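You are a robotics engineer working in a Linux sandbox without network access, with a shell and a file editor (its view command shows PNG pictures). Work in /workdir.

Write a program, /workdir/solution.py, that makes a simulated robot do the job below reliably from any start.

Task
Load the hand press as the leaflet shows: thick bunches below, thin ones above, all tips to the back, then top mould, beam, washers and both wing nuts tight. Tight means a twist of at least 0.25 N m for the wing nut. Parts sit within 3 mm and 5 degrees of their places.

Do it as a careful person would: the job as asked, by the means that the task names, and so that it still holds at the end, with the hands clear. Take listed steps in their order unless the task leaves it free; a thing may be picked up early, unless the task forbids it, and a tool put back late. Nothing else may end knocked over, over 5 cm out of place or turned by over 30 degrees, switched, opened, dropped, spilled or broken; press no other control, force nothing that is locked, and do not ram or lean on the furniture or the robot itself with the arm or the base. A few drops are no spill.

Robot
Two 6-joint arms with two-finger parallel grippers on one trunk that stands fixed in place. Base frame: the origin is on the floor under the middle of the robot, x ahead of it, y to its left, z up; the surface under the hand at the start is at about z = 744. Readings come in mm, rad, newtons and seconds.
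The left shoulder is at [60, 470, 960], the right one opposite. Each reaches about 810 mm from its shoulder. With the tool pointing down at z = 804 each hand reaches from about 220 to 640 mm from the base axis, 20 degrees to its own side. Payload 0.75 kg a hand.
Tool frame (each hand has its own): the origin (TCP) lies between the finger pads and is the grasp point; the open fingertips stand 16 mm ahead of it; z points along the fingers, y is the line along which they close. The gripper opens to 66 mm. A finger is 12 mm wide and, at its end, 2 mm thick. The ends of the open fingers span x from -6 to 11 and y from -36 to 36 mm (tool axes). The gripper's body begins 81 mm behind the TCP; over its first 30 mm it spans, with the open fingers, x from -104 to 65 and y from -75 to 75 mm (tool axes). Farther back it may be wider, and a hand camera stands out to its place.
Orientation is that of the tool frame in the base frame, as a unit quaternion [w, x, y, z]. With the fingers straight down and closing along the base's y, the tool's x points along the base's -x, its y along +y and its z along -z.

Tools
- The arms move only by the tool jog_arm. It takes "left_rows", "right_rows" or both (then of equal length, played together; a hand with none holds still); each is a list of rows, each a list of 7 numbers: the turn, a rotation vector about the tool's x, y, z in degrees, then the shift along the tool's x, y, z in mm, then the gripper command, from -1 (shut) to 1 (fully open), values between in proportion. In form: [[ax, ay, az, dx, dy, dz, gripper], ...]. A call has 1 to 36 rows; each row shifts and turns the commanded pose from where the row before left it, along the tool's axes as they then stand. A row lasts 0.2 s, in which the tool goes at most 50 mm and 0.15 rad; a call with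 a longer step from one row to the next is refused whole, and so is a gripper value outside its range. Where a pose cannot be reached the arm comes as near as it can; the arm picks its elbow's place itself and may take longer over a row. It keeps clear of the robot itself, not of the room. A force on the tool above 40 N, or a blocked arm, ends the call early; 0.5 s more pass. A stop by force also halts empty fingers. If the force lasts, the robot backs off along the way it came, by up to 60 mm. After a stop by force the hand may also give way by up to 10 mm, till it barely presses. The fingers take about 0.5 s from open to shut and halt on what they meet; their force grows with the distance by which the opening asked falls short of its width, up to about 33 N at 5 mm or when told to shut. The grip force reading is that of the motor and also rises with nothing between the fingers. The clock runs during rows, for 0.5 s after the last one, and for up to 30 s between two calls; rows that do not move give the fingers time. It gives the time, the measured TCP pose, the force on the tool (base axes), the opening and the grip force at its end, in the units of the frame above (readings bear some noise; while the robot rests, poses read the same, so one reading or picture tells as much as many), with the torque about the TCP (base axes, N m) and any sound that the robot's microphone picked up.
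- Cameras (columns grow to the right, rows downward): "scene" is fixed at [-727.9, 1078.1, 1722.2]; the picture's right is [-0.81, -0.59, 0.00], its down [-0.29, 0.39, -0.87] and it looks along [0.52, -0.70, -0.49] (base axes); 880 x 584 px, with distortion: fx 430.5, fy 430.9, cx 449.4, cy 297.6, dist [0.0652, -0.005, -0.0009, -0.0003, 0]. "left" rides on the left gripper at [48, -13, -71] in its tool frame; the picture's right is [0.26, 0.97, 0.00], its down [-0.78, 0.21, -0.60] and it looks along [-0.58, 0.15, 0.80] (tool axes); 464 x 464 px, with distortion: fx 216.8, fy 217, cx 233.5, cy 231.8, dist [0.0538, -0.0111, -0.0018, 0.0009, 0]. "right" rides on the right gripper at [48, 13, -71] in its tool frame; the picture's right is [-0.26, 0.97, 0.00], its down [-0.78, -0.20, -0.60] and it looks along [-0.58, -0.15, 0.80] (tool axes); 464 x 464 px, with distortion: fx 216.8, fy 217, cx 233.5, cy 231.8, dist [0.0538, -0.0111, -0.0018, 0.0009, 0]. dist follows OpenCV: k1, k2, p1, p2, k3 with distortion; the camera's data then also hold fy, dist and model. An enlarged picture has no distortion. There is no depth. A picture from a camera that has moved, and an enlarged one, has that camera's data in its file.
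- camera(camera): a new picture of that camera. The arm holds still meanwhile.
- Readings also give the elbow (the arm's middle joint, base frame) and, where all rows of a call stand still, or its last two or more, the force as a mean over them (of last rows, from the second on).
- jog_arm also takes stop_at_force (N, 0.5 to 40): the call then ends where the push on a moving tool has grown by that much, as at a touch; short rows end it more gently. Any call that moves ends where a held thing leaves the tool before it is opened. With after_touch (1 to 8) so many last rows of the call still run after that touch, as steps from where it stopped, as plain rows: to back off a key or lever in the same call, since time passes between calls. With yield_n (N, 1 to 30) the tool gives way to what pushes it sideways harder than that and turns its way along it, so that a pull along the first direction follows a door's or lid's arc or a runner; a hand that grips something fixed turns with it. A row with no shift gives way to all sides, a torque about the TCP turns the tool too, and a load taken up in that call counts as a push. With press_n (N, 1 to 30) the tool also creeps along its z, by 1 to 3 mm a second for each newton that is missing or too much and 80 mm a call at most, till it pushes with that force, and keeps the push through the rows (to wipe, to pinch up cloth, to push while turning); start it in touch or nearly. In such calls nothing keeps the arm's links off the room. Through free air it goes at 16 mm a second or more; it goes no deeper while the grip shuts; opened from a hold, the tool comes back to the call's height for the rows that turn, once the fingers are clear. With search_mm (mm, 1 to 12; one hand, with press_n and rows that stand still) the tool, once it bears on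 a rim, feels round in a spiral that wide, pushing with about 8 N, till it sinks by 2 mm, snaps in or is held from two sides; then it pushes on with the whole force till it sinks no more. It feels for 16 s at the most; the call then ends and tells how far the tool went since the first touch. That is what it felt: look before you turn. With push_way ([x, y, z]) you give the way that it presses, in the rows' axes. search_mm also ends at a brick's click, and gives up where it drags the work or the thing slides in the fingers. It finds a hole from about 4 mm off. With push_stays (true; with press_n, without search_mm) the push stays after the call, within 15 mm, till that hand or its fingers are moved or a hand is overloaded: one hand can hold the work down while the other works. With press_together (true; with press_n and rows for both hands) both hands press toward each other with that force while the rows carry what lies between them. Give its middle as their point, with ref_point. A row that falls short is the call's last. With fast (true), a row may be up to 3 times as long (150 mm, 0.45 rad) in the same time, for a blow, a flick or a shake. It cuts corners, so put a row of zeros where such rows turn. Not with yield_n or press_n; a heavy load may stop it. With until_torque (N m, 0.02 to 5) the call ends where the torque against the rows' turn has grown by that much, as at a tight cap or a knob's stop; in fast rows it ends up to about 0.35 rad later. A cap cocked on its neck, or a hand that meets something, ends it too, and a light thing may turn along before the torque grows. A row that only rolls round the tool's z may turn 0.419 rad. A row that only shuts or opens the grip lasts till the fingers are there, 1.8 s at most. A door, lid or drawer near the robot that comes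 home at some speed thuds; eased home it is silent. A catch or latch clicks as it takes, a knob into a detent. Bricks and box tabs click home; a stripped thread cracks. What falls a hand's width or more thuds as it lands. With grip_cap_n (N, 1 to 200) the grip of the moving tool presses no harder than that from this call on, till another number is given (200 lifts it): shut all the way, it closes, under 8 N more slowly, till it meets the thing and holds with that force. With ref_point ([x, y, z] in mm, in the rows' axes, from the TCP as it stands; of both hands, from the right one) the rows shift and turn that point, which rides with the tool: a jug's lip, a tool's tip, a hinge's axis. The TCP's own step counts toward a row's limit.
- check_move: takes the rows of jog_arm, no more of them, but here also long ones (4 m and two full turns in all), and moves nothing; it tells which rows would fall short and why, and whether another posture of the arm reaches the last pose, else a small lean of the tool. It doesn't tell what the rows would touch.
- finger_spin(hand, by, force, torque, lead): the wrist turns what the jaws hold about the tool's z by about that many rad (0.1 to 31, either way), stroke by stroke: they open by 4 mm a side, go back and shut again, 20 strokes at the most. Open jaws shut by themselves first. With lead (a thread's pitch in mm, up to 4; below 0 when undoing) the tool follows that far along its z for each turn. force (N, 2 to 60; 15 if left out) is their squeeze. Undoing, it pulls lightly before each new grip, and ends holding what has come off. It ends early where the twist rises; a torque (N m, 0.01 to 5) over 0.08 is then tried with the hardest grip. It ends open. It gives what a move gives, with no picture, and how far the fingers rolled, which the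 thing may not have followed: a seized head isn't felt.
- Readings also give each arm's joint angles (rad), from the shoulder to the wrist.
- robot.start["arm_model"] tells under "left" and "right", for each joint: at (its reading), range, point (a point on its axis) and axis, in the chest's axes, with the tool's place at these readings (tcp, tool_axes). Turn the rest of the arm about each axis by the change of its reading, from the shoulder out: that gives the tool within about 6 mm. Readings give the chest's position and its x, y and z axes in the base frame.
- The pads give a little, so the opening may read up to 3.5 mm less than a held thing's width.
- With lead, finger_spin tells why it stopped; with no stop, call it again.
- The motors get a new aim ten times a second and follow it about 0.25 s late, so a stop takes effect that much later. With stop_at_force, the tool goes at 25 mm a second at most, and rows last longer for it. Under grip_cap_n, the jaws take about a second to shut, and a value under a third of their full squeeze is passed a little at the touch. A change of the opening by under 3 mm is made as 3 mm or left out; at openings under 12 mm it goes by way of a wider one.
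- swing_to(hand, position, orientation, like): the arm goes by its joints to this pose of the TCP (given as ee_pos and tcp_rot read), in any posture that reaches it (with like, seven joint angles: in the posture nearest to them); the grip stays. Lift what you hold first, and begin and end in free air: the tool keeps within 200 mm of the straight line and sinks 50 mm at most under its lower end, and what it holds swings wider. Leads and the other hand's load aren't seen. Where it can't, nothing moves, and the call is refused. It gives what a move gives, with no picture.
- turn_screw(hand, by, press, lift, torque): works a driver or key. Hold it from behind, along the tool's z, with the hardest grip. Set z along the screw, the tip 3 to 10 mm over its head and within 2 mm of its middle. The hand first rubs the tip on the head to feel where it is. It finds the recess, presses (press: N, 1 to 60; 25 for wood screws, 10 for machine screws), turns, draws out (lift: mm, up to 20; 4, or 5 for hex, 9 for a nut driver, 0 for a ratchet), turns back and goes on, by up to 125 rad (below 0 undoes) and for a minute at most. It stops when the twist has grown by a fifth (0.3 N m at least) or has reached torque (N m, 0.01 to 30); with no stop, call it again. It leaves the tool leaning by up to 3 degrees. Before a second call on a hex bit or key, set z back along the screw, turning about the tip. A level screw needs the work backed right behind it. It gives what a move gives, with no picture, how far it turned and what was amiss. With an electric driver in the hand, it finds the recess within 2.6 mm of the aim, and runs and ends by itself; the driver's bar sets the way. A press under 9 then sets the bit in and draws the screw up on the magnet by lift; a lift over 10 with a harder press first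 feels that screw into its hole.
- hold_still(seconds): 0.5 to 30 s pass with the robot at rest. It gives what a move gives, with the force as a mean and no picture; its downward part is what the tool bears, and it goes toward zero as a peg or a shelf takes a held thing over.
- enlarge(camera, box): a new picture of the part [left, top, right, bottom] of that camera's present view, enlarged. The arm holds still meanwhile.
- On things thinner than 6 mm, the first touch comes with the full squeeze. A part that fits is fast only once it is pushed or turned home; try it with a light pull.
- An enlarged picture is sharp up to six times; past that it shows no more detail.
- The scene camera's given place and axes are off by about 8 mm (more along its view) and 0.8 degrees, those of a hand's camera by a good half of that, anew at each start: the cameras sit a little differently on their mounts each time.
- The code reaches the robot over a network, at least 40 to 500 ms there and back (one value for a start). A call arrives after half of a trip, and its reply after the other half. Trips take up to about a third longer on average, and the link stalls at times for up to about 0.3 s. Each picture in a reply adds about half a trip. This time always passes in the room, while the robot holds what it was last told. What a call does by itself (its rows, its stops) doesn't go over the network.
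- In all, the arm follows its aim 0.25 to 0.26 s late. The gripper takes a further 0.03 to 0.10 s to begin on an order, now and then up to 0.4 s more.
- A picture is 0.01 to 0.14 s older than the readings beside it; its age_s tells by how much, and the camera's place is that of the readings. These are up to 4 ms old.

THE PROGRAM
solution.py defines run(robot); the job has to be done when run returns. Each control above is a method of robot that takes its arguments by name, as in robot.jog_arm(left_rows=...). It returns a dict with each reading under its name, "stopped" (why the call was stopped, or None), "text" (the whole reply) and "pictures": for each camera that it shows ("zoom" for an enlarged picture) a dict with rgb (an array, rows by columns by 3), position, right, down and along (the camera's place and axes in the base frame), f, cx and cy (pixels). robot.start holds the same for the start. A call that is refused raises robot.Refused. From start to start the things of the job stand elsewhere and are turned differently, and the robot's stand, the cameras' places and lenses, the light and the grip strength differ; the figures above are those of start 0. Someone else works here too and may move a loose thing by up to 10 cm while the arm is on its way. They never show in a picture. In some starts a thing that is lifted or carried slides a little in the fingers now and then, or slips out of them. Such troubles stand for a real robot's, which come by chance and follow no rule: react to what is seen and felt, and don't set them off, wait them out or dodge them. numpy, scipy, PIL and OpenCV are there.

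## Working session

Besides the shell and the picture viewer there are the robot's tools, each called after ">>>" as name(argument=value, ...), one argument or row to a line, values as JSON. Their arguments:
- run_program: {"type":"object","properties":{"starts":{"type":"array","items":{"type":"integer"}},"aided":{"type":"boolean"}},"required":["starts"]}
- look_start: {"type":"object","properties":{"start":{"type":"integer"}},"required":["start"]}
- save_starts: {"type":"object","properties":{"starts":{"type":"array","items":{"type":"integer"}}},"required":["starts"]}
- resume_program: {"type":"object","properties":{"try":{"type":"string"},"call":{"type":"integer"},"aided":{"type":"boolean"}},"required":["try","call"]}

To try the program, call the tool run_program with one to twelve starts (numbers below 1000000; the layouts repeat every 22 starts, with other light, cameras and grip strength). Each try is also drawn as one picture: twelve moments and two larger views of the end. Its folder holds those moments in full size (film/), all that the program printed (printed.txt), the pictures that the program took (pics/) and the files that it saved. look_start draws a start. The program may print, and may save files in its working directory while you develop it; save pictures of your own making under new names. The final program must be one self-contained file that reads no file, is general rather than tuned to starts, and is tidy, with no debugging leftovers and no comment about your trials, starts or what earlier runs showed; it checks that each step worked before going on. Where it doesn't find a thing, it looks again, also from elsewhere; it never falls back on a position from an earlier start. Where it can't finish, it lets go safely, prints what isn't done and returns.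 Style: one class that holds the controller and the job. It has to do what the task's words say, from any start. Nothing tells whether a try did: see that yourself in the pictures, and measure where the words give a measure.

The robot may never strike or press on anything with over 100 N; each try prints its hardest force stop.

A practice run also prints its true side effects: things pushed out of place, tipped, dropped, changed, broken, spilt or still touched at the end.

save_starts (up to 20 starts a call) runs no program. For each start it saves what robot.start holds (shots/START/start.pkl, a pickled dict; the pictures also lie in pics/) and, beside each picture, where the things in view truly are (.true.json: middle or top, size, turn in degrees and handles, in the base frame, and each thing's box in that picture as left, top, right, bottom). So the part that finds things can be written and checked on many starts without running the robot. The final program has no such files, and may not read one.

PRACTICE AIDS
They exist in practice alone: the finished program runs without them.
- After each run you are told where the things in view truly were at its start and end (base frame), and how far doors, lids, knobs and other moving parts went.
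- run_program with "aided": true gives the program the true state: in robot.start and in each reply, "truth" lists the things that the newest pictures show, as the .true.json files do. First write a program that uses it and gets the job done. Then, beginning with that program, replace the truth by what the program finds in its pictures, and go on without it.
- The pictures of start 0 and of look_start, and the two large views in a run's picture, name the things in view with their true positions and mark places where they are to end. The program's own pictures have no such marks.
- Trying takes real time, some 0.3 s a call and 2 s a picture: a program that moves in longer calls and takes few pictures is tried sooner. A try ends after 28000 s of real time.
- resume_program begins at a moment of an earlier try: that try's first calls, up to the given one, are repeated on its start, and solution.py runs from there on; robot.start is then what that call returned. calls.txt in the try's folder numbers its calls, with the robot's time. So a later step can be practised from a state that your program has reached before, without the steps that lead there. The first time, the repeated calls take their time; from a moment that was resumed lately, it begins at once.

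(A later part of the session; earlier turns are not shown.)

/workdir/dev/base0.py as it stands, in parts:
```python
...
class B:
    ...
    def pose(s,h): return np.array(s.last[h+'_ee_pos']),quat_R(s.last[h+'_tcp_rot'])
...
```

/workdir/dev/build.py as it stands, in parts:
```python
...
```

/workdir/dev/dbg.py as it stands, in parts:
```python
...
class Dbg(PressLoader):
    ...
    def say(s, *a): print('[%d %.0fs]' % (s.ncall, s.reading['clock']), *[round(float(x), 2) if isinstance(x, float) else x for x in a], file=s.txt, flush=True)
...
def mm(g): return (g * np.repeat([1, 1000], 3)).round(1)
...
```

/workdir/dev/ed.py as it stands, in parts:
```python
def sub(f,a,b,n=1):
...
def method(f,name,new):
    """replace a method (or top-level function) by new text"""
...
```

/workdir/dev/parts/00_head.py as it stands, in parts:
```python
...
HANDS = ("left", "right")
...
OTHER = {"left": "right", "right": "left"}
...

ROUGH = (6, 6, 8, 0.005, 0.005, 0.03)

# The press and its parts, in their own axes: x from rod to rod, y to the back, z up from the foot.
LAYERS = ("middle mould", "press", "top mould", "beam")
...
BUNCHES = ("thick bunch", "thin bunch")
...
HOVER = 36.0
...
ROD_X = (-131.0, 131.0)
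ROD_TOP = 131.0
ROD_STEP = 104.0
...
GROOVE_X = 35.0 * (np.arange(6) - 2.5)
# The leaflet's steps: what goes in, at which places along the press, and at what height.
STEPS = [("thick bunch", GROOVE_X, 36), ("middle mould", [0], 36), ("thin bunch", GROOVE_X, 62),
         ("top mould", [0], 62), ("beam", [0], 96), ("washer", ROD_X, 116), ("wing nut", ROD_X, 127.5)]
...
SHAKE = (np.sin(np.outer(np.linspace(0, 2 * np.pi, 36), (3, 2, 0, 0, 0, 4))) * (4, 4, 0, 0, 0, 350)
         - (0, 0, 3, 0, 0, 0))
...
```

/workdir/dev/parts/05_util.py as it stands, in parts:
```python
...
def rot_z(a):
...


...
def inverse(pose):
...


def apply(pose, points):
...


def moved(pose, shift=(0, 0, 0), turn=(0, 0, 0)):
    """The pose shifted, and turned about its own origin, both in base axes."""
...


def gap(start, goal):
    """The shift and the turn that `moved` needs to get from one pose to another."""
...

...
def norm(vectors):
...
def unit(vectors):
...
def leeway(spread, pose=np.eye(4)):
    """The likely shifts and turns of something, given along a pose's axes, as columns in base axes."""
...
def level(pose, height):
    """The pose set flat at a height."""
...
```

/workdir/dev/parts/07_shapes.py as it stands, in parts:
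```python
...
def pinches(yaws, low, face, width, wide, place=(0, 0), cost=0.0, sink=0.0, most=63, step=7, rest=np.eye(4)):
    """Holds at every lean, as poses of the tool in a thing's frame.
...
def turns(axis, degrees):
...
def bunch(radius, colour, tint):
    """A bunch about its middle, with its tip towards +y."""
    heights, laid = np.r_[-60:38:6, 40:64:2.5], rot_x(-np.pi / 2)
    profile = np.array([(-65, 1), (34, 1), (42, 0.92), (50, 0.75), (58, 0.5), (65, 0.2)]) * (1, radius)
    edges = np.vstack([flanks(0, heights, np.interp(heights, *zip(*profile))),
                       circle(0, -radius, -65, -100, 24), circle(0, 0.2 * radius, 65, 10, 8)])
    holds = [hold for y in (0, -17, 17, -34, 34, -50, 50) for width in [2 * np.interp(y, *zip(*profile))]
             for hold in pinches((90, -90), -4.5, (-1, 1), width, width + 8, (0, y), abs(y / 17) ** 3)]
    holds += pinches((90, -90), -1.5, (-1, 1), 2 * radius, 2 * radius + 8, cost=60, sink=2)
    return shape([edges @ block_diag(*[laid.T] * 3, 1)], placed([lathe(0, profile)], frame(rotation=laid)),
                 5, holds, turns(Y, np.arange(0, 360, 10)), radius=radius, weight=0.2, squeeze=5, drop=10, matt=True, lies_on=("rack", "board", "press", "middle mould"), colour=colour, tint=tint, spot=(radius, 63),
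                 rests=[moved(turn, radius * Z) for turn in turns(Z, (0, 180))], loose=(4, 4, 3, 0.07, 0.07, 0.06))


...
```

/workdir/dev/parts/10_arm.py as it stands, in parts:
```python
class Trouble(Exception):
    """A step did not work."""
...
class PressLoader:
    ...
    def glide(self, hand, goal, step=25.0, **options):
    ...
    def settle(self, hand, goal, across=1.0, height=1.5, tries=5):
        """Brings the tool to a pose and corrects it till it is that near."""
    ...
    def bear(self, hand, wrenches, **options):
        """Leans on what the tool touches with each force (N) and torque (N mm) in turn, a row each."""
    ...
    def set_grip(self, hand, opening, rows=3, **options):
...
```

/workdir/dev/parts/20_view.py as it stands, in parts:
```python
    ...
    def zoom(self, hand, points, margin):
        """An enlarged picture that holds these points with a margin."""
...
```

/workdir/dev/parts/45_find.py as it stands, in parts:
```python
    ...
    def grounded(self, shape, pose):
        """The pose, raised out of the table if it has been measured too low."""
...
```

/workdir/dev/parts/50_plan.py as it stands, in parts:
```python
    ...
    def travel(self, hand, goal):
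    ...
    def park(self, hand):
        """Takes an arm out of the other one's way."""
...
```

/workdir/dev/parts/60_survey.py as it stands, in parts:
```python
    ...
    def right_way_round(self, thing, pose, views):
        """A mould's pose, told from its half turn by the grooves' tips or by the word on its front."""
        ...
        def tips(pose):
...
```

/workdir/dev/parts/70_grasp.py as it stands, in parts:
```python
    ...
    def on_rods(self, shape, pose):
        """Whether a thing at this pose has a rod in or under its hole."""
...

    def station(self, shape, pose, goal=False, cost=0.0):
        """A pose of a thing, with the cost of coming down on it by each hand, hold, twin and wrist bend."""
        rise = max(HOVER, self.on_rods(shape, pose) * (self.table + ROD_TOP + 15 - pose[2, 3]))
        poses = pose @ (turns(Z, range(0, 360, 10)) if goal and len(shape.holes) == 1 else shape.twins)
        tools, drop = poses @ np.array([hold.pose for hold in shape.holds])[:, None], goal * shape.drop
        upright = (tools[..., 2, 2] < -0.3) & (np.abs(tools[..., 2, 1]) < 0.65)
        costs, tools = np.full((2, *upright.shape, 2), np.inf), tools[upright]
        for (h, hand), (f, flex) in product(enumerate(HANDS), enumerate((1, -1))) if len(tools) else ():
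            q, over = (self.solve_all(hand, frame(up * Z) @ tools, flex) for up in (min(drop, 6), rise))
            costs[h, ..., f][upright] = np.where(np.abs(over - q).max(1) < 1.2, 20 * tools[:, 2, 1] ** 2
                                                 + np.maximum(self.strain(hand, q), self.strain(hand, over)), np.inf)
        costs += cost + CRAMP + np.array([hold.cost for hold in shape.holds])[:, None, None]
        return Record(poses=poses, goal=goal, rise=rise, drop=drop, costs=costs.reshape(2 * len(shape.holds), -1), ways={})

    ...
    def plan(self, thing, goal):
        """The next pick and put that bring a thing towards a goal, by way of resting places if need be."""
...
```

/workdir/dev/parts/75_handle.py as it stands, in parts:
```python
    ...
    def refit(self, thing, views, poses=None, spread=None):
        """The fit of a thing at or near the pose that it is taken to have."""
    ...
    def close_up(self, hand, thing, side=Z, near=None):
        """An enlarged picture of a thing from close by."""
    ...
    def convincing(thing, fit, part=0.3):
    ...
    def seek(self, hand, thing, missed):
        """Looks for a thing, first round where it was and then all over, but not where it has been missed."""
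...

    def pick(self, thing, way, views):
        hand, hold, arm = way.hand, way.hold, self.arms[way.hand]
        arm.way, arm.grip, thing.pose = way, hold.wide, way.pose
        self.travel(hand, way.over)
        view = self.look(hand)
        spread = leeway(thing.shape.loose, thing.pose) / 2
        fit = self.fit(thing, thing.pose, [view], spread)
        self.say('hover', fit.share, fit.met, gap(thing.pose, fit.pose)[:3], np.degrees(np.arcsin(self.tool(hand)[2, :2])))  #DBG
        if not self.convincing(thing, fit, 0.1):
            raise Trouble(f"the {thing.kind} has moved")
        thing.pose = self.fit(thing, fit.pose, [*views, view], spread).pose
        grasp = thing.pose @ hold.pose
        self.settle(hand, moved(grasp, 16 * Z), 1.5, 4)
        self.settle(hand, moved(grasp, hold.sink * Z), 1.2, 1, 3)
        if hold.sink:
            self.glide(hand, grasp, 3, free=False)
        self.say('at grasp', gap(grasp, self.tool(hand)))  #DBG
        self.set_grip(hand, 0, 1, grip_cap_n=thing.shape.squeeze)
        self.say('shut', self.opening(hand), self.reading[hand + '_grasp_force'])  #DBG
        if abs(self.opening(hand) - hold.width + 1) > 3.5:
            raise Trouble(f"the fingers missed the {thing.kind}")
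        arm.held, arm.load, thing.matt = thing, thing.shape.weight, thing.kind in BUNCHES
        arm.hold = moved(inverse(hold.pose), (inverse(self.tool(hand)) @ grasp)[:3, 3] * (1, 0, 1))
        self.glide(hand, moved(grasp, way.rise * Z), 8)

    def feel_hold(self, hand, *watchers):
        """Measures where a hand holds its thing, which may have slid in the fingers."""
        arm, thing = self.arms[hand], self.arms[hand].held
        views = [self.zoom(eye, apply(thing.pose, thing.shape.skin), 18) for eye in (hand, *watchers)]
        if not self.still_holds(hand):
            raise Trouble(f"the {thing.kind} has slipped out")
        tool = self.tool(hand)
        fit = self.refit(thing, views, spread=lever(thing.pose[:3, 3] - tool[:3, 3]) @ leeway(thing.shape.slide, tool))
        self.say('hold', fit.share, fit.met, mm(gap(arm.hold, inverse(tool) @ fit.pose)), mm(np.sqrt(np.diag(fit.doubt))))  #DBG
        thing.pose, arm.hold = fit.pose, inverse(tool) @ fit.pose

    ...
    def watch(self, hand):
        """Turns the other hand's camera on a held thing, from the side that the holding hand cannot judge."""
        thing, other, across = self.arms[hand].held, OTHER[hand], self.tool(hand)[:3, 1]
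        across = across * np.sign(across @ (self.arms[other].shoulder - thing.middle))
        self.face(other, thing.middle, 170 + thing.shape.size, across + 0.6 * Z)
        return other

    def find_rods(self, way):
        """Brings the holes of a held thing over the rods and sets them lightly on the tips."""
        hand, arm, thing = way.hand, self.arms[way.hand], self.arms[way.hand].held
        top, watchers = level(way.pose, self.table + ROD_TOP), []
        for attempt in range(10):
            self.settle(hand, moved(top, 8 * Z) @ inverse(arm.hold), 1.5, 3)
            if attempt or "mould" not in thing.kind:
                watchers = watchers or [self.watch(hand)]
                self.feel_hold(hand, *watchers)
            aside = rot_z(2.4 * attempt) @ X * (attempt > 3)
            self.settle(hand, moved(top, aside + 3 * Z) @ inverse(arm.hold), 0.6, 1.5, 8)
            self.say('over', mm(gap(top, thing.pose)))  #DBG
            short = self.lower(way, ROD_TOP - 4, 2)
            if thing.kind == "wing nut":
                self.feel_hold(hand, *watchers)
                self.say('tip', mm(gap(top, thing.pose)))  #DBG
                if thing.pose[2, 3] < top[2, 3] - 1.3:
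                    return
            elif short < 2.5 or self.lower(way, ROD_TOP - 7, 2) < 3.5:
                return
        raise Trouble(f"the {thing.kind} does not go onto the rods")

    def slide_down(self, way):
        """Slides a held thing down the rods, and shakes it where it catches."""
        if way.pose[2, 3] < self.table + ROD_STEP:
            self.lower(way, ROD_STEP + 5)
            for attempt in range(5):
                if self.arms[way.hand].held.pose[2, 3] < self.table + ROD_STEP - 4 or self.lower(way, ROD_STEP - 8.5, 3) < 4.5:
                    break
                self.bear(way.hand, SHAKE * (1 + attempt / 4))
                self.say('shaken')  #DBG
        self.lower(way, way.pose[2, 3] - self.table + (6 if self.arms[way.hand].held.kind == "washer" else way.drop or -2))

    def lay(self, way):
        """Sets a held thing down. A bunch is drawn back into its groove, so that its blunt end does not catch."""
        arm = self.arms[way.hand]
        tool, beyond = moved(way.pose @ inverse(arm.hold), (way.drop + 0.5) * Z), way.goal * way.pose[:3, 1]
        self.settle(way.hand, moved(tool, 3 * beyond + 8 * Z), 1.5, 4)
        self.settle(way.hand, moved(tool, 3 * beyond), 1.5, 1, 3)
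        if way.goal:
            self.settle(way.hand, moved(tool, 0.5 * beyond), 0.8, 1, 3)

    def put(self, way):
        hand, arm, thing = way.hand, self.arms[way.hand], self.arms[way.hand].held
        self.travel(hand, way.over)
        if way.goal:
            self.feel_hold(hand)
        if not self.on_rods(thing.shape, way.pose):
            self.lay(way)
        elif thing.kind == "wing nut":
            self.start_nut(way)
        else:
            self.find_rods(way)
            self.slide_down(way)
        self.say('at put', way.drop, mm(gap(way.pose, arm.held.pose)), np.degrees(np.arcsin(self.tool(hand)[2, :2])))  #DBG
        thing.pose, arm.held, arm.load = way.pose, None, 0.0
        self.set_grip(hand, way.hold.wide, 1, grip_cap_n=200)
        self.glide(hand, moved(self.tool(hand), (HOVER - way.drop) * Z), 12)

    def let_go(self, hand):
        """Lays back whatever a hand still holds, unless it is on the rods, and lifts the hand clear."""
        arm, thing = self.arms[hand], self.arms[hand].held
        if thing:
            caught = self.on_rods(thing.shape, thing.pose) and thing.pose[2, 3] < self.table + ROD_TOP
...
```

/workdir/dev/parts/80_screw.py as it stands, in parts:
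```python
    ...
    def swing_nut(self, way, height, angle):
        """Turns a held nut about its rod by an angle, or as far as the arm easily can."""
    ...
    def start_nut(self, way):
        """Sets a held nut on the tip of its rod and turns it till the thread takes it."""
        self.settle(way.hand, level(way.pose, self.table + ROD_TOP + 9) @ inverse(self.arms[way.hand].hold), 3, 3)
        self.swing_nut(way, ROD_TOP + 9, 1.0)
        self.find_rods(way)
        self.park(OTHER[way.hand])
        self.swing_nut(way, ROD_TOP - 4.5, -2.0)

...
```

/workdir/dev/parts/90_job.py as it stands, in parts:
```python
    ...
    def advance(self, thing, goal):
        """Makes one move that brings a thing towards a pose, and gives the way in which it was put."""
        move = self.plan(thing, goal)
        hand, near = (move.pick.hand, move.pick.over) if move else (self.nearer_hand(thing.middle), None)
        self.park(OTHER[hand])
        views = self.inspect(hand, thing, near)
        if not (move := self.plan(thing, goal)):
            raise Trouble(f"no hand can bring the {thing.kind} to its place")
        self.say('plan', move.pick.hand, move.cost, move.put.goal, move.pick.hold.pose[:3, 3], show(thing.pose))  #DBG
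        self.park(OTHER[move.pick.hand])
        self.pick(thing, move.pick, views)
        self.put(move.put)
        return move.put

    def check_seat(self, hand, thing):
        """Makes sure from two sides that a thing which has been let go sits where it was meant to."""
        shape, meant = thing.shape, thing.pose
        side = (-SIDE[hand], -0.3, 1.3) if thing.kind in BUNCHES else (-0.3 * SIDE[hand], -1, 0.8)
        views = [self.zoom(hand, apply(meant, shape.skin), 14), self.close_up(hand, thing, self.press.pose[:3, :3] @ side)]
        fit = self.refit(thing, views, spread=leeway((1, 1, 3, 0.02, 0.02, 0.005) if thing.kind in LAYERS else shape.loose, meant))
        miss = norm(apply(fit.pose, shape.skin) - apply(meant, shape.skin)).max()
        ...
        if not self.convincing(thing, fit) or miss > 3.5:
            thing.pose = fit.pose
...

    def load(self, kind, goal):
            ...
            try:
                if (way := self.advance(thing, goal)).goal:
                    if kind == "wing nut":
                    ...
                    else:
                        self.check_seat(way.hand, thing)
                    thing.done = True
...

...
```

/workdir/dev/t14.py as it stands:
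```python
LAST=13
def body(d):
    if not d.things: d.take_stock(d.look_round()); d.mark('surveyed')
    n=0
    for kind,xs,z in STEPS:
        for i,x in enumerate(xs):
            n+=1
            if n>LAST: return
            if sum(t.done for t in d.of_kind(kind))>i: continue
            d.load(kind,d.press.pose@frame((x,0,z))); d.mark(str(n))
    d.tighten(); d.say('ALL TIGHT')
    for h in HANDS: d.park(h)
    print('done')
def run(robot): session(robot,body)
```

View /tmp/m.png

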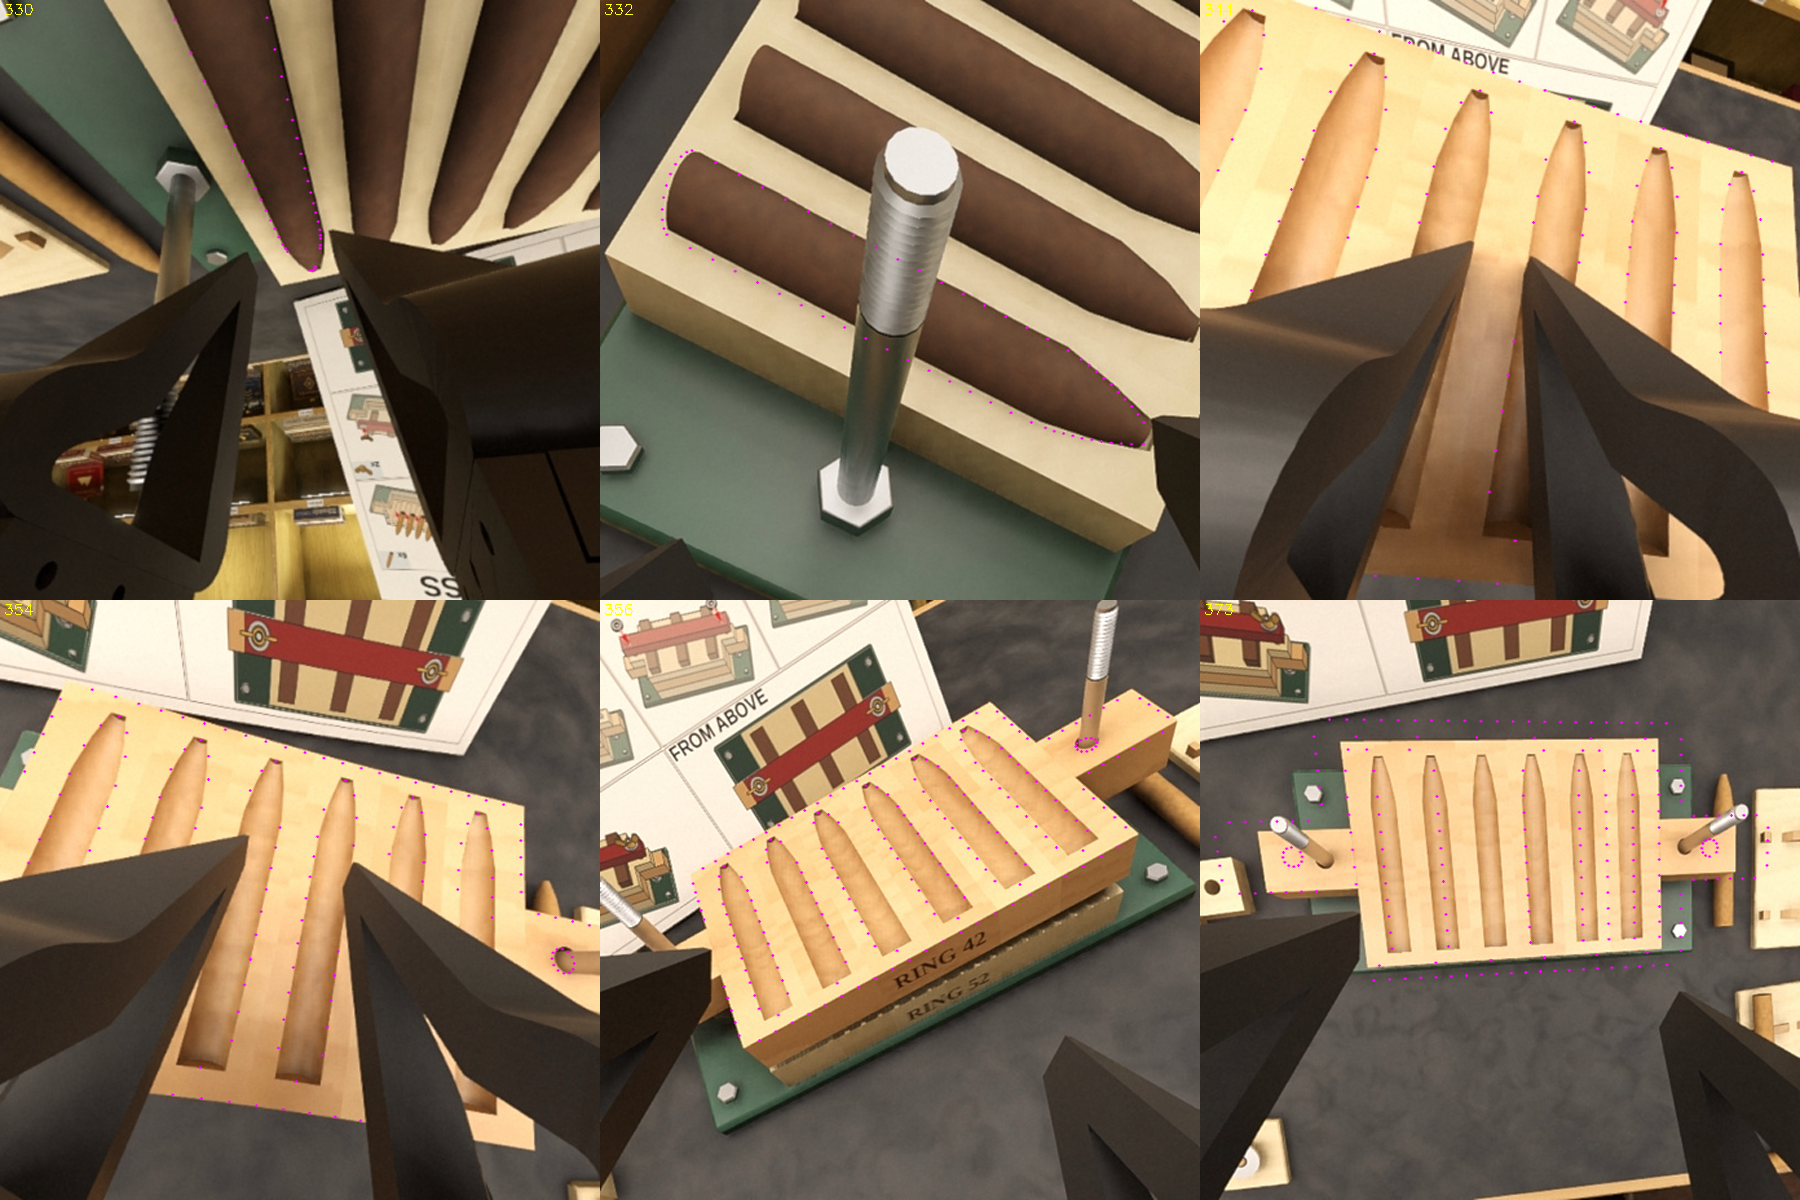

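```bash
cd /workdir/dev
cat > /tmp/e.py <<'E'
from ed import *
sub('00','("thick bunch", GROOVE_X, 36)','("thick bunch", GROOVE_X, 35.5)')
sub('00','("thin bunch", GROOVE_X, 62)','("thin bunch", GROOVE_X, 61.5)')
sub('00','ROUGH = (6, 6, 8, 0.005, 0.005, 0.03)','ROUGH = (6, 6, 8, 0.005, 0.005, 0.03)\nTHREADED = (1, 1, 5, 0.025, 0.025, 0.006)')
sub('07','''    holds = [hold for y in (0, -17, 17, -34, 34, -50, 50) for width in [2 * np.interp(y, *zip(*profile))]
             for hold in pinches((90, -90), -4.5, (-1, 1), width, width + 8, (0, y), abs(y / 17) ** 3)]''',
'''    holds = [hold for y in (0, -17, 17, -34, 34, -50)
             for hold in pinches((90, -90), -4.5, (-1, 1), 2 * radius, 2 * radius + 8, (0, y), abs(y / 17) ** 3)]''')
sub('70','''    def station(self''','''    def threaded(self, thing):
        """Whether a thing hangs on the rods by all its holes."""
        holes = apply(inverse(self.press.pose) @ thing.pose, thing.shape.holes)
        return len(holes) and np.all((norm(np.abs(holes[:, :2]) - (ROD_X[1], 0)) < 4) & (holes[:, 2] < ROD_TOP - 3))

    def station(self''')
method('75','inspect','''
    def close_ups(self, hand, thing, near):
        """Pictures of a thing from close by: from two sides if it is too small to be judged from one."""
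        if thing.kind in LAYERS:
            return [self.close_up(hand, thing, Z, near)]
        across = thing.pose[:3, 1] if thing.kind in BUNCHES else self.arms[hand].shoulder - thing.middle + Y
        across = unit(np.cross(across, Z))
        across *= np.sign(across @ (self.arms[hand].shoulder - thing.middle))
        first = self.close_up(hand, thing, Z - 0.45 * across, near)
        return [first, self.close_up(hand, thing, unit(first.pose[:3, 3] - thing.middle) + 0.9 * across, near)]

    def inspect(self, hand, thing, near=None):
        """Measures a thing from close by, after seeking it if it is not where it was. Gives the views."""
        missed = []
        while len(missed) < 4:
            views, flat = self.close_ups(hand, thing, near), level(thing.pose, thing.pose[2, 3])
            if thing.kind in LAYERS and self.on_rods(thing.shape, flat):
                fit = self.refit(thing, views, [moved(flat, -fall * Z) for fall in range(0, 110, 12)], leeway(THREADED, flat))
            else:
                fit = self.refit(thing, views, [thing.pose, *(flat @ turns(Z, (0, 180) if thing.kind in BUNCHES else (0,)))])
            self.say('inspect', thing.kind, fit.share, fit.met, gap(thing.pose, fit.pose)[:3], np.sqrt(np.diag(fit.doubt))[2], np.degrees(np.arccos(np.prod([unit(v.pose[:3, 3] - thing.middle) for v in views], 0).sum().clip(-1, 1))))  #DBG
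            if self.convincing(thing, fit, 0.3 * len(views)):
                thing.pose = self.right_way_round(thing, fit.pose, views) if "mould" in thing.kind else self.grounded(thing.shape, fit.pose)
                return views
            missed.append(thing.pose[:3, 3])
            self.seek(hand, thing, missed)
        raise Trouble(f"the {thing.kind} is nowhere to be seen")
''')
sub('75','''        self.settle(hand, moved(grasp, 16 * Z), 1.5, 4)''','''        self.settle(hand, moved(grasp, 16 * unit(Z - grasp[2, 1] * grasp[:3, 1])), 1.5, 4)''')
sub('75','''        self.glide(hand, moved(grasp, way.rise * Z), 8)
''','''        if not self.threaded(thing):
            self.glide(hand, moved(grasp, way.rise * Z), 8)
''')
sub('75','def feel_hold(self, hand, *watchers):','def feel_hold(self, hand):')
sub('75','for eye in (hand, *watchers)]','for eye in HANDS]')
method('75','lower','''
    def lower(self, way, height, step=5.0, forward=0.0):
        """Takes a held thing to a height on its rods, and tells how far it has stayed above that."""
        arm, goal = self.arms[way.hand], level(way.pose, self.table + height)
        self.glide(way.hand, moved(goal, -forward * self.press.pose[:3, 1]) @ inverse(arm.hold), step, free=False, rest=1)
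        self.say('lower', height, mm(gap(level(way.pose, self.table), arm.held.pose)), self.reading[way.hand + '_wrist_force'])  #DBG
        return arm.held.pose[2, 3] - goal[2, 3]
''')
sub('75','''across + 0.6 * Z)
        return other
''','''across + (1 if thing.kind in BUNCHES else 0.6) * Z)
''')
method('75','find_rods','''
    def find_rods(self, way):
        """Brings the holes of a held thing over the rods and sets them lightly on the tips."""
        hand, arm, thing = way.hand, self.arms[way.hand], self.arms[way.hand].held
        top = level(way.pose, self.table + ROD_TOP)
        self.watch(hand)
        for attempt in range(10):
            self.feel_hold(hand)
            aside = rot_z(2.4 * attempt) @ X * (attempt > 3)
            self.settle(hand, moved(top, aside + 7 * Z) @ inverse(arm.hold), 3, 10, 1)
            self.settle(hand, moved(top, aside + 3 * Z) @ inverse(arm.hold), 0.6, 1.5, 8)
            self.say('over', mm(gap(top, thing.pose)))  #DBG
            short = self.lower(way, ROD_TOP - 4, 2)
            if thing.kind == "wing nut":
                self.feel_hold(hand)
                self.say('tip', mm(gap(top, thing.pose)))  #DBG
                if thing.pose[2, 3] < top[2, 3] - 1.3:
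                    return
            elif short < 2.5 or self.lower(way, ROD_TOP - 7, 2) < 3.5:
                return
            self.settle(hand, moved(top, 8 * Z) @ inverse(arm.hold), 1.5, 3)
        raise Trouble(f"the {thing.kind} does not go onto the rods")
''')
method('75','slide_down','''
    def slide_down(self, way):
        """Slides a held thing down the rods, and shakes it where it catches.

        A mould is drawn to the front on the way, so that it clears the bunches' blunt ends.
        """
        thing, seat = self.arms[way.hand].held, way.pose[2, 3] - self.table
        if thing.kind not in LAYERS:
            self.lower(way, seat + 6)
            return
        stages = [(ROD_STEP + 5, 0), (ROD_STEP - 8.5 + way.drop, 0), (seat + 16, 0), (seat - 2.5 + way.drop, 2.5 * ("mould" in thing.kind))]
        for height, forward in stages:
            for attempt in range(5):
                if thing.pose[2, 3] < self.table + height + 1 or self.lower(way, height, 4, forward) < 4.5:
                    break
                self.bear(way.hand, SHAKE * (1 + attempt / 4))
                self.say('shaken')  #DBG
''')
method('75','lay','''
    def lay_in(self, way):
        """Lowers a bunch into its groove, blunt end first, and draws that end up to the groove's."""
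        hand, arm = way.hand, self.arms[way.hand]
        self.watch(hand)
        self.feel_hold(hand)
        side, back = self.press.pose[:3, :2].T
        tool = moved(way.pose @ inverse(arm.hold), way.drop * Z, 0.05 * side)
        self.settle(hand, moved(tool, 3 * back + 9 * Z), 1.5, 4)
        self.settle(hand, moved(tool, 3 * back), 1.2, 1, 3)
        self.glide(hand, moved(tool, -2.5 * back), 2, free=False, rest=1)
''')
method('75','put','''
    def put(self, way):
        hand, arm, thing = way.hand, self.arms[way.hand], self.arms[way.hand].held
        if not self.threaded(thing):
            self.travel(hand, way.over)
            if not way.goal:
                self.settle(hand, moved(way.pose @ inverse(arm.hold), 8 * Z), 2, 4)
                self.settle(hand, way.pose @ inverse(arm.hold), 2, 1.2, 2)
            elif thing.kind in BUNCHES:
                self.lay_in(way)
            elif thing.kind == "wing nut":
                self.start_nut(way)
            else:
                self.find_rods(way)
        if way.goal and thing.kind not in (*BUNCHES, "wing nut"):
            self.slide_down(way)
        self.say('at put', way.drop, mm(gap(way.pose, arm.held.pose)), np.degrees(np.arcsin(self.tool(hand)[2, :2])))  #DBG
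        thing.pose, arm.held, arm.load = way.pose, None, 0.0
        self.set_grip(hand, way.hold.wide, 1, grip_cap_n=200)
        self.glide(hand, moved(self.tool(hand), (HOVER - way.drop) * Z), 12)
''')
sub('80','''ROD_TOP + 9) @ inverse(self.arms[way.hand].hold), 3, 3)
        self.swing_nut(way, ROD_TOP + 9, 1.0)''','''ROD_TOP + 11) @ inverse(self.arms[way.hand].hold), 3, 3)
        self.swing_nut(way, ROD_TOP + 11, 1.0)''')
method('90','check_seat','''
    def check_seat(self, thing):
        """Makes sure with both cameras that a thing which has been let go sits where it was meant to."""
        shape, meant = thing.shape, thing.pose
        views = [self.zoom(hand, apply(meant, shape.skin), 14) for hand in HANDS]
        fit = self.refit(thing, views, spread=leeway(THREADED if thing.kind in LAYERS else shape.loose, meant))
        miss = apply(fit.pose, shape.skin) - apply(meant, shape.skin)
        self.say('SEAT', thing.kind, fit.share, fit.met, miss[:, 2].max(), mm(gap(meant, fit.pose) @ leeway(1, self.press.pose)))  #DBG
        if not self.convincing(thing, fit) or miss[:, 2].max() > 2.5 or norm(miss.mean(0)) > 2.5:
            thing.pose = fit.pose
            raise Trouble(f"the {thing.kind} is not in its place")
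        if thing.kind not in BUNCHES:
            thing.pose = level(fit.pose, meant[2, 3])
''')
sub('90','self.check_seat(way.hand, thing)','self.check_seat(thing)')
sub('90','if (way := self.advance(thing, goal)).goal:','if self.advance(thing, goal):')
sub('90','return move.put\n','return move.put.goal\n')
sub('90','and gives the way in which it was put.','and tells whether it has got there.')
E
./py /tmp/e.py; sed -i "1s/.*/LAST=99/" t14.py; python3 build.py t14.py
```

```text
(no output)
```

```bash
cd /workdir/dev && cat > /tmp/e.py <<'E'
from ed import *
sub('70','(holes[:, 2] < ROD_TOP - 3))','(holes[:, 2] < ROD_TOP - 0.5))')
method('75','put','''
    def put(self, way):
        hand, arm, thing = way.hand, self.arms[way.hand], self.arms[way.hand].held
        self.travel(hand, way.over)
        if not way.goal:
            self.settle(hand, moved(way.pose @ inverse(arm.hold), 8 * Z), 2, 4)
            self.settle(hand, way.pose @ inverse(arm.hold), 2, 1.2, 2)
        elif thing.kind in BUNCHES:
            self.lay_in(way)
        elif thing.kind == "wing nut":
            self.start_nut(way)
        else:
            self.find_rods(way)
            self.slide_down(way)
        self.release(way)

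    def release(self, way):
        arm = self.arms[way.hand]
        self.say('at put', way.drop, mm(gap(way.pose, arm.held.pose)), np.degrees(np.arcsin(self.tool(way.hand)[2, :2])))  #DBG
        arm.held.pose, arm.held, arm.load = way.pose, None, 0.0
        self.set_grip(way.hand, way.hold.wide, 1, grip_cap_n=200)
        self.glide(way.hand, moved(self.tool(way.hand), (HOVER - 8 - way.drop) * Z), 12)
''')
sub('75','''        if not self.threaded(thing):
            self.glide(hand, moved(grasp, way.rise * Z), 8)
''','')
sub('75','def pick(self','def grasp(self')
sub('90','''        if not (move := self.plan(thing, goal)):''','''        threaded = self.threaded(thing)
        if threaded and thing.kind not in LAYERS:
            return True
        if not (move := self.plan(thing, goal)):''')
sub('90','''        self.park(OTHER[move.pick.hand])
        self.pick(thing, move.pick, views)
        self.put(move.put)
''','''        way = move.pick
        self.park(OTHER[way.hand])
        self.grasp(thing, way, views)
        if threaded:
            way.pose = level(thing.pose, goal[2, 3])
            self.watch(way.hand)
            self.slide_down(way)
            self.release(way)
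            return True
        self.glide(way.hand, moved(self.tool(way.hand), way.rise * Z), 8)
        self.put(move.put)
''')
E
./py /tmp/e.py; python3 build.py t14.py
```

```text
(no output)
```

>>> run_program(
  starts=[0,3,14,9],
  aided=true,
)

```text
start 0: the program ran to its end; ended at 6049 s after 2304 calls; force stops 39, the hardest at 40 N; side effects: none; picture: runs/033_start0/film.png
truly, at the start (base frame, mm): middle mould middle [436.0, 110.0, 757.0], turned -85.0 degrees; top mould middle [639.0, 539.0, 761.0], turned 154.0 degrees; press beam middle [425.0, 524.0, 754.0], turned -84.0 degrees; thick bunch middle [613.0, -118.0, 762.0], turned 4.0 degrees; thick bunch middle [616.0, -154.0, 762.0], turned 4.0 degrees; thick bunch middle [517.0, -421.0, 754.0], turned -53.0 degrees; thick bunch middle [631.0, -416.0, 754.0], turned -88.0 degrees; thick bunch middle [708.0, -216.0, 759.0], turned -28.0 degrees; thick bunch middle [734.0, -312.0, 758.0], turned 2.0 degrees; thin bunch middle [643.0, -55.0, 752.0], turned 3.0 degrees; thin bunch middle [436.0, -166.0, 760.0], turned 4.0 degrees; thin bunch middle [332.0, -258.0, 752.0], turned -92.0 degrees; thin bunch middle [441.0, -238.0, 760.0], turned -176.0 degrees; thin bunch middle [390.0, -428.0, 752.0], turned -83.0 degrees; thin bunch middle [445.0, -310.0, 760.0], turned 4.0 degrees; press washer middle [358.0, 411.0, 761.0], turned -86.0 degrees
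truly, at the end (base frame, mm): middle mould middle [606.0, 126.0, 793.0], turned -86.0 degrees; top mould middle [606.0, 127.0, 823.0], turned -86.0 degrees; press beam middle [608.0, 127.0, 850.0], turned 94.0 degrees; press washer middle [616.0, -4.0, 861.0], turned -133.0 degrees; wing nut middle [599.0, 257.0, 874.0], turned 44.0 degrees; wing nut middle [616.0, -4.0, 874.0], turned -66.0 degrees; wing nut board middle [355.0, 451.0, 754.0], turned -86.0 degrees; thin bunch board middle [439.0, -221.0, 750.0], turned -86.0 degrees
done

start 3: the program ran to its end; ended at 1953 s after 810 calls; force stops 1, the hardest at 40 N; side effects: none; picture: runs/033_start3/film.png
truly, at the start (base frame, mm): middle mould middle [388.0, 60.0, 759.0], turned -102.0 degrees; top mould middle [631.0, 360.0, 763.0], turned 82.0 degrees; press beam middle [510.0, 431.0, 756.0], turned -106.0 degrees; thick bunch middle [579.0, -242.0, 764.0], turned 177.0 degrees; thick bunch middle [500.0, -268.0, 764.0], turned -13.0 degrees; thick bunch middle [528.0, -521.0, 756.0], turned 20.0 degrees; thick bunch middle [484.0, -339.0, 764.0], turned -13.0 degrees; thick bunch middle [311.0, -469.0, 756.0], turned -25.0 degrees; thick bunch middle [469.0, -409.0, 764.0], turned 167.0 degrees; thin bunch middle [337.0, -184.0, 762.0], turned 172.0 degrees; thin bunch middle [229.0, -179.0, 754.0], turned 87.0 degrees; thin bunch middle [327.0, -255.0, 762.0], turned -8.0 degrees; thin bunch middle [535.0, -187.0, 754.0], turned -12.0 degrees; thin bunch middle [317.0, -326.0, 762.0], turned -8.0 degrees; thin bunch middle [192.0, -338.0, 754.0], turned -97.0 degrees; press washer middle [411.0, 346.0, 763.0], turned -103.0 degrees
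truly, at the end (base frame, mm): middle mould middle [572.0, 4.0, 795.0], turned -103.0 degrees; top mould middle [631.0, 360.0, 763.0], turned 82.0 degrees; press beam middle [510.0, 431.0, 756.0], turned -106.0 degrees; thin bunch middle [582.0, 55.0, 807.0], turned -13.0 degrees; thin bunch middle [567.0, -13.0, 807.0], turned -13.0 degrees; thin bunch middle [574.0, 21.0, 807.0], turned -13.0 degrees; thin bunch middle [561.0, -47.0, 807.0], turned -13.0 degrees; thin bunch middle [590.0, 89.0, 807.0], turned -13.0 degrees; thin bunch middle [192.0, -338.0, 754.0], turned -97.0 degrees; press washer middle [411.0, 346.0, 763.0], turned -103.0 degrees; press washer middle [399.0, 293.0, 763.0], turned -103.0 degrees; wing nut middle [475.0, 598.0, 758.0], turned 84.0 degrees; wing nut middle [411.0, 595.0, 758.0], turned -99.0 degrees; thick bunch board middle [488.0, -322.0, 753.0], turned -102.0 degrees; wing nut board middle [420.0, 385.0, 756.0], turned -103.0 degrees; thin bunch board middle [324.0, -275.0, 752.0], turned -98.0 degrees
aise Trouble("no place to look from")
<run_path>.Trouble: no place to look from

start 14: the program ran to its end; ended at 2455 s after 1048 calls; force stops 1, the hardest at 40 N; side effects: none; picture: runs/033_start14/film.png
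truly, at the start (base frame, mm): middle mould middle [336.0, 225.0, 757.0], turned -99.0 degrees; top mould middle [597.0, 547.0, 761.0], turned 73.0 degrees; press beam middle [448.0, 566.0, 754.0], turned -93.0 degrees; thick bunch middle [547.0, -7.0, 764.0], turned 27.0 degrees; thick bunch middle [418.0, -336.0, 754.0], turned 88.0 degrees; thick bunch middle [505.0, -129.0, 762.0], turned 174.0 degrees; thick bunch middle [474.0, -310.0, 756.0], turned 73.0 degrees; thick bunch middle [320.0, 11.0, 754.0], turned 178.0 degrees; thick bunch middle [635.0, -313.0, 754.0], turned -87.0 degrees; thin bunch middle [301.0, -54.0, 760.0], turned 180.0 degrees; thin bunch middle [301.0, -90.0, 760.0], turned 0.0 degrees; thin bunch middle [301.0, -126.0, 760.0], turned 0.0 degrees; thin bunch middle [301.0, -162.0, 760.0], turned 180.0 degrees; thin bunch middle [301.0, -198.0, 760.0], turned 0.0 degrees; thin bunch middle [290.0, -249.0, 761.0], turned -158.0 degrees; press washer middle [354.0, 508.0, 762.0], turned -96.0 degrees
truly, at the end (base frame, mm): middle mould middle [549.0, 186.0, 793.0], turned -96.0 degrees; top mould middle [549.0, 186.0, 823.0], turned -96.0 degrees; press beam middle [550.0, 184.0, 850.0], turned -96.0 degrees; press washer middle [565.0, 315.0, 861.0], turned 106.0 degrees; wing nut middle [564.0, 315.0, 875.0], turned -149.0 degrees; wing nut middle [535.0, 55.0, 875.0], turned -21.0 degrees; wing nut board middle [359.0, 548.0, 754.0], turned -96.0 degrees
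done

start 9: the program ran to its end; ended at 2431 s after 1007 calls; force stops 1, the hardest at 40 N; side effects: none; picture: runs/033_start9/film.png
truly, at the start (base frame, mm): middle mould middle [291.0, 47.0, 745.0], turned -86.0 degrees; top mould middle [555.0, 501.0, 749.0], turned -76.0 degrees; press beam middle [350.0, 441.0, 742.0], turned -89.0 degrees; thick bunch middle [693.0, -247.0, 742.0], turned 96.0 degrees; thick bunch middle [472.0, -128.0, 742.0], turned 19.0 degrees; thick bunch middle [558.0, -461.0, 742.0], turned 17.0 degrees; thick bunch middle [492.0, -294.0, 750.0], turned 4.0 degrees; thick bunch middle [495.0, -330.0, 750.0], turned 4.0 degrees; thick bunch middle [497.0, -366.0, 750.0], turned -176.0 degrees; thin bunch middle [337.0, -147.0, 740.0], turned 4.0 degrees; thin bunch middle [329.0, -233.0, 748.0], turned 3.0 degrees; thin bunch middle [331.0, -269.0, 748.0], turned 3.0 degrees; thin bunch middle [333.0, -305.0, 748.0], turned -177.0 degrees; thin bunch middle [335.0, -340.0, 748.0], turned 3.0 degrees; thin bunch middle [313.0, -498.0, 740.0], turned 176.0 degrees; press washer middle [283.0, 336.0, 750.0], turned -84.0 degrees
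truly, at the end (base frame, mm): middle mould middle [479.0, 59.0, 781.0], turned -86.0 degrees; top mould middle [479.0, 59.0, 811.0], turned -86.0 degrees; press beam middle [480.0, 58.0, 838.0], turned 93.0 degrees; press washer middle [488.0, -72.0, 849.0], turned 137.0 degrees; wing nut middle [472.0, 189.0, 863.0], turned 15.0 degrees; wing nut middle [488.0, -72.0, 863.0], turned -99.0 degrees; wing nut board middle [279.0, 376.0, 742.0], turned -84.0 degrees; thin bunch board middle [332.0, -285.0, 739.0], turned -86.0 degrees; thick bunch board middle [491.0, -277.0, 739.0], turned -86.0 degrees
done
```

View /workdir/runs/033_start14/film.png

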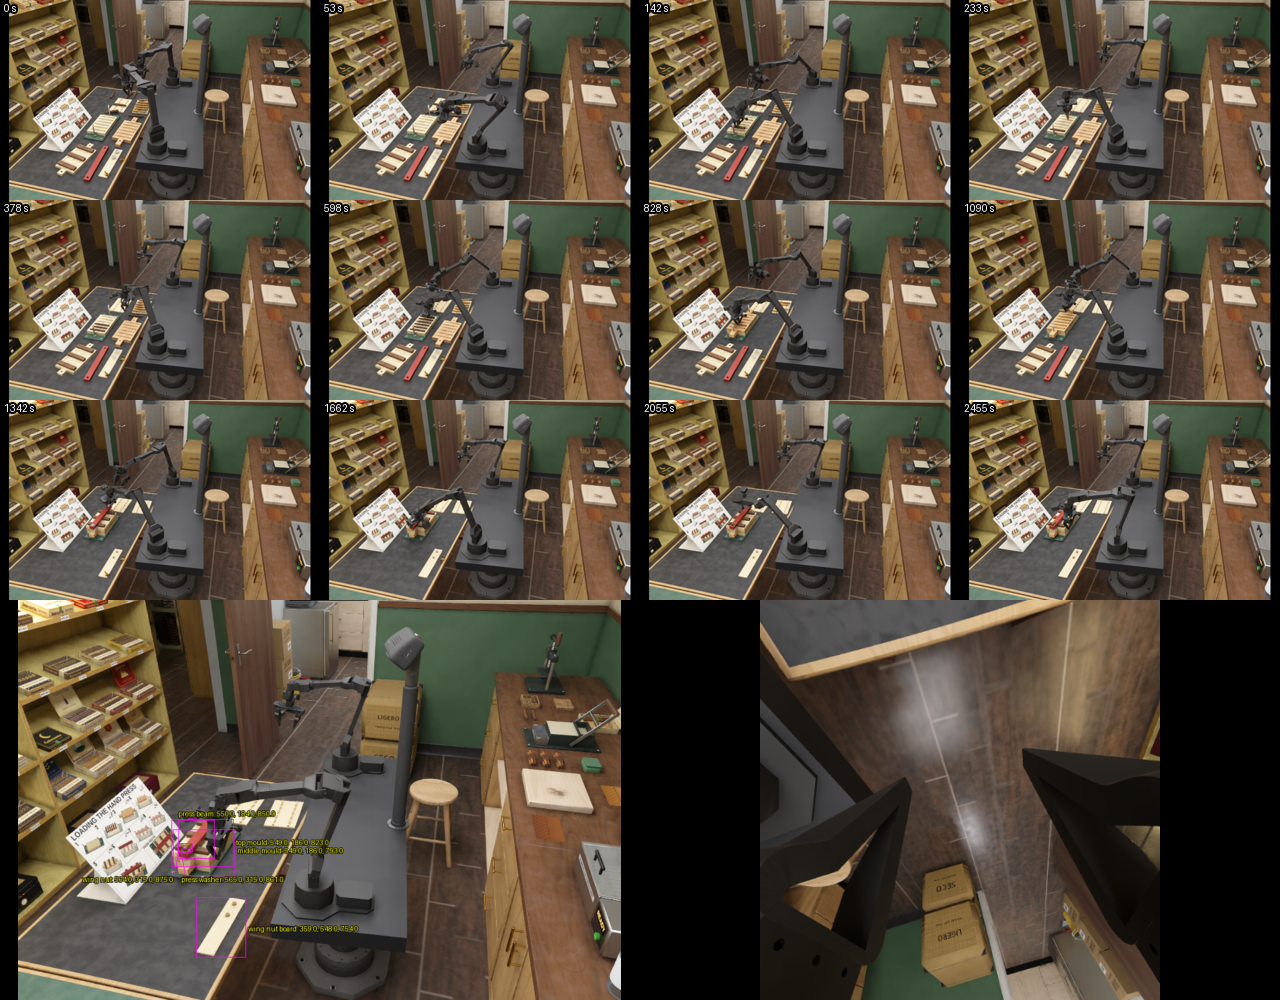

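```bash
cd /workdir/dev; cp -r parts /tmp/parts033; for s in 0 3 14 9; do echo == $s; W=110 ./lg 033_start$s "TROUBLE|MARK (7|1[3-9])|shaken|ALL" | uniq -f1 -c | sed 's/^ *//' | tr '\n' ';'; echo; done; ls /workdir/runs/033_start14
```

```text
== 0
1 [163] TROUBLE the thick bunch is not in its place;1 [341] MARK 7;1 [539] TROUBLE the thin bunch has moved;1 [595] MARK 13;2 [640] shaken;1 [647] MARK 14;1 [672] MARK 15;1 [704] MARK 16;1 [729] MARK 17;1 [767] TROUBLE stopped in row 5 (left hand): the held thing left the tool;1 [874] MARK 18;1 [1707] MARK 19;1 [2302] ALL TIGHT;
== 3
1 [62] TROUBLE stopped in row 13 (left hand): the held thing left the tool;1 [123] TROUBLE stopped in row 10 (left hand): the held thing left the tool;1 [298] MARK 7;1 [369] TROUBLE the thin bunch is not in its place;1 [525] TROUBLE no place to look from;2 [645] TROUBLE the thin bunch is nowhere to be seen;1 [810] TROUBLE no place to look from;
== 14
1 [288] MARK 7;1 [335] TROUBLE the thin bunch has moved;1 [479] MARK 13;1 [509] MARK 14;1 [530] shaken;1 [536] MARK 15;1 [568] MARK 16;1 [597] MARK 17;1 [730] MARK 18;1 [951] MARK 19;1 [1047] ALL TIGHT;
== 9
1 [235] MARK 7;2 [269] TROUBLE the thin bunch is not in its place;2 [431] TROUBLE the thin bunch has moved;1 [461] MARK 13;1 [492] MARK 14;1 [513] shaken;1 [518] MARK 15;1 [546] MARK 16;1 [578] MARK 17;1 [686] MARK 18;1 [911] MARK 19;1 [1006] ALL TIGHT;
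calls.txt
film
film.png
log.pkl
log.txt
pics
printed.txt
solution.py
```

```bash
cd /workdir/dev && W=100 ./lg 033_start9 "SEAT" | sed 's/SEAT //; s/ bunch//'; ./lg 033_start0 "SEAT" | awk '$7>1.5' | head; W=120 ./lr 033_start9 400 436 | grep -v "at grasp"
```

```text
[73] thick 0.81 30 0.06 [-0.2 -0.7 -0.2 -3.9 0.1 6.5]
[104] thick 0.96 50 1.07 [-0.3 -1 0.8 3.2 9.7 -2.4]
[128] thick 0.89 64 0.85 [-0.2 0.2 -0.1 14.3 -3.2 -3.3]
[154] thick 0.84 64 1.34 [-0.3 -1.1 0.1 18.9 16 -4.2]
[177] thick 0.84 62 1.72 [-0.2 -0.4 1.5 -2.8 -7.7 -2.2]
[209] thick 0.91 63 1.57 [-0.4 -0.6 1.1 6.2 20.8 0.4]
[235] middle mould 0.96 257 0.61 [-0.4 -1.1 0.3 -0.5 1.5 0.7]
[269] thin 0.85 63 1.99 [-0.1 -2.3 1.8 -2.5 -9.8 -1.1]
[295] thin 0.96 71 1.06 [0.3 -2.1 0.7 5.1 -3.6 -1.7]
[319] thin 0.96 52 1.04 [-0.7 -1 0.6 6.8 0.3 1]
[344] thin 0.94 60 0.71 [-0.9 -0.5 0.6 2.1 0.5 2.2]
[369] thin 0.87 67 0.8 [-0.6 -1.4 0.4 5.9 3.6 2.2]
[394] thin 0.91 60 0.82 [-0.9 -1.3 0.1 10.3 -3.1 3.4]
[424] thin 0.81 80 3.3 [-0.4 -0.1 1.6 25.3 11 -7.3]
[461] thin 0.8 82 0.91 [-0.6 -1.5 0.5 5.3 14 1.7]
[492] top mould 0.99 173 0.28 [-0.2 -0.9 0.2 -1.4 0.3 1]
[518] beam 0.96 121 0.02 [0.8 -0.4 -0.1 0.2 1 2]
[546] washer 0.97 62 0.39 [-0.3 -0.5 0.2 2.1 10.5 0]
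[578] washer 1.0 64 0.33 [0.3 0 0.3 -1.3 -1.9 0]
[228] SEAT thick bunch 0.7 55 1.6 [0.6 -1 0.4 16.7 -35.9 0.4]
[573] SEAT thin bunch 0.85 64 1.9 [0.1 -1.7 0.3 24.6 -11.2 -0.7]
[672] SEAT beam 0.97 111 0.29 [0.2 0.8 0 1.9 1.7 2.6]
[704] SEAT washer 1.0 70 0.16 [0.5 0.4 0.1 3.3 1 -0]
[729] SEAT washer 0.98 59 0.33 [0.1 0.7 0.3 3.2 -1.2 -0]
[400] inspect thin bunch 0.81 113 [0.43 -0.08 -0.72] 0.51 55.71
[400] plan right 19.0 True [0 -8.22 10.8] [331.2 -146.7 740.2 -86.1 0.2 -3.9]
[402] hover 0.97 65 [-1.01 -0.67 -0.57] [21.28 -0.32]
[404] ODD {'right hand out of reach, approached as far as the arm can': "row 1 (row 1: the arm would meet the robot's bo
[405] ODD {'right hand out of reach, approached as far as the arm can': "row 1 (row 1: the arm would meet the robot's bo
[406] ODD {'right hand out of reach, approached as far as the arm can': "row 1 (row 1: the arm would meet the robot's bo
[410] shut 15.5 7.2
[417] hold 0.87 91 [0.3 -0.3 -0.1 -0.1 8.4 10.4] [0.4 0.3 0.5 19.3 3.1 1.6]
[420] at put 6 [0.7 -2.2 6.6 -1 -55 -1.9] [23.66 0.48]
[424] SEAT thin bunch 0.81 80 3.3 [-0.4 -0.1 1.6 25.3 11 -7.3]
[424] TROUBLE the thin bunch is not in its place
[429] inspect thin bunch 0.63 69 [0.16 -0.23 -0.1] 0.6 44.55
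[429] plan right 138.33 True [0 -6.71 13.8] [480.3 -29 795.3 -86.4 -13.6 -0.7]
[431] hover 0.6 27 [-1.5 -0.5 -0.2] [21.56 -0.05]
[431] TROUBLE the thin bunch has moved
[435] inspect thin bunch 0.71 77 [-0.06 0.16 -0.17] 0.6 43.94
[435] plan right 138.42 True [0 -6.71 13.8] [480.3 -28.9 795.1 -86.5 -15.3 -2.8]
```

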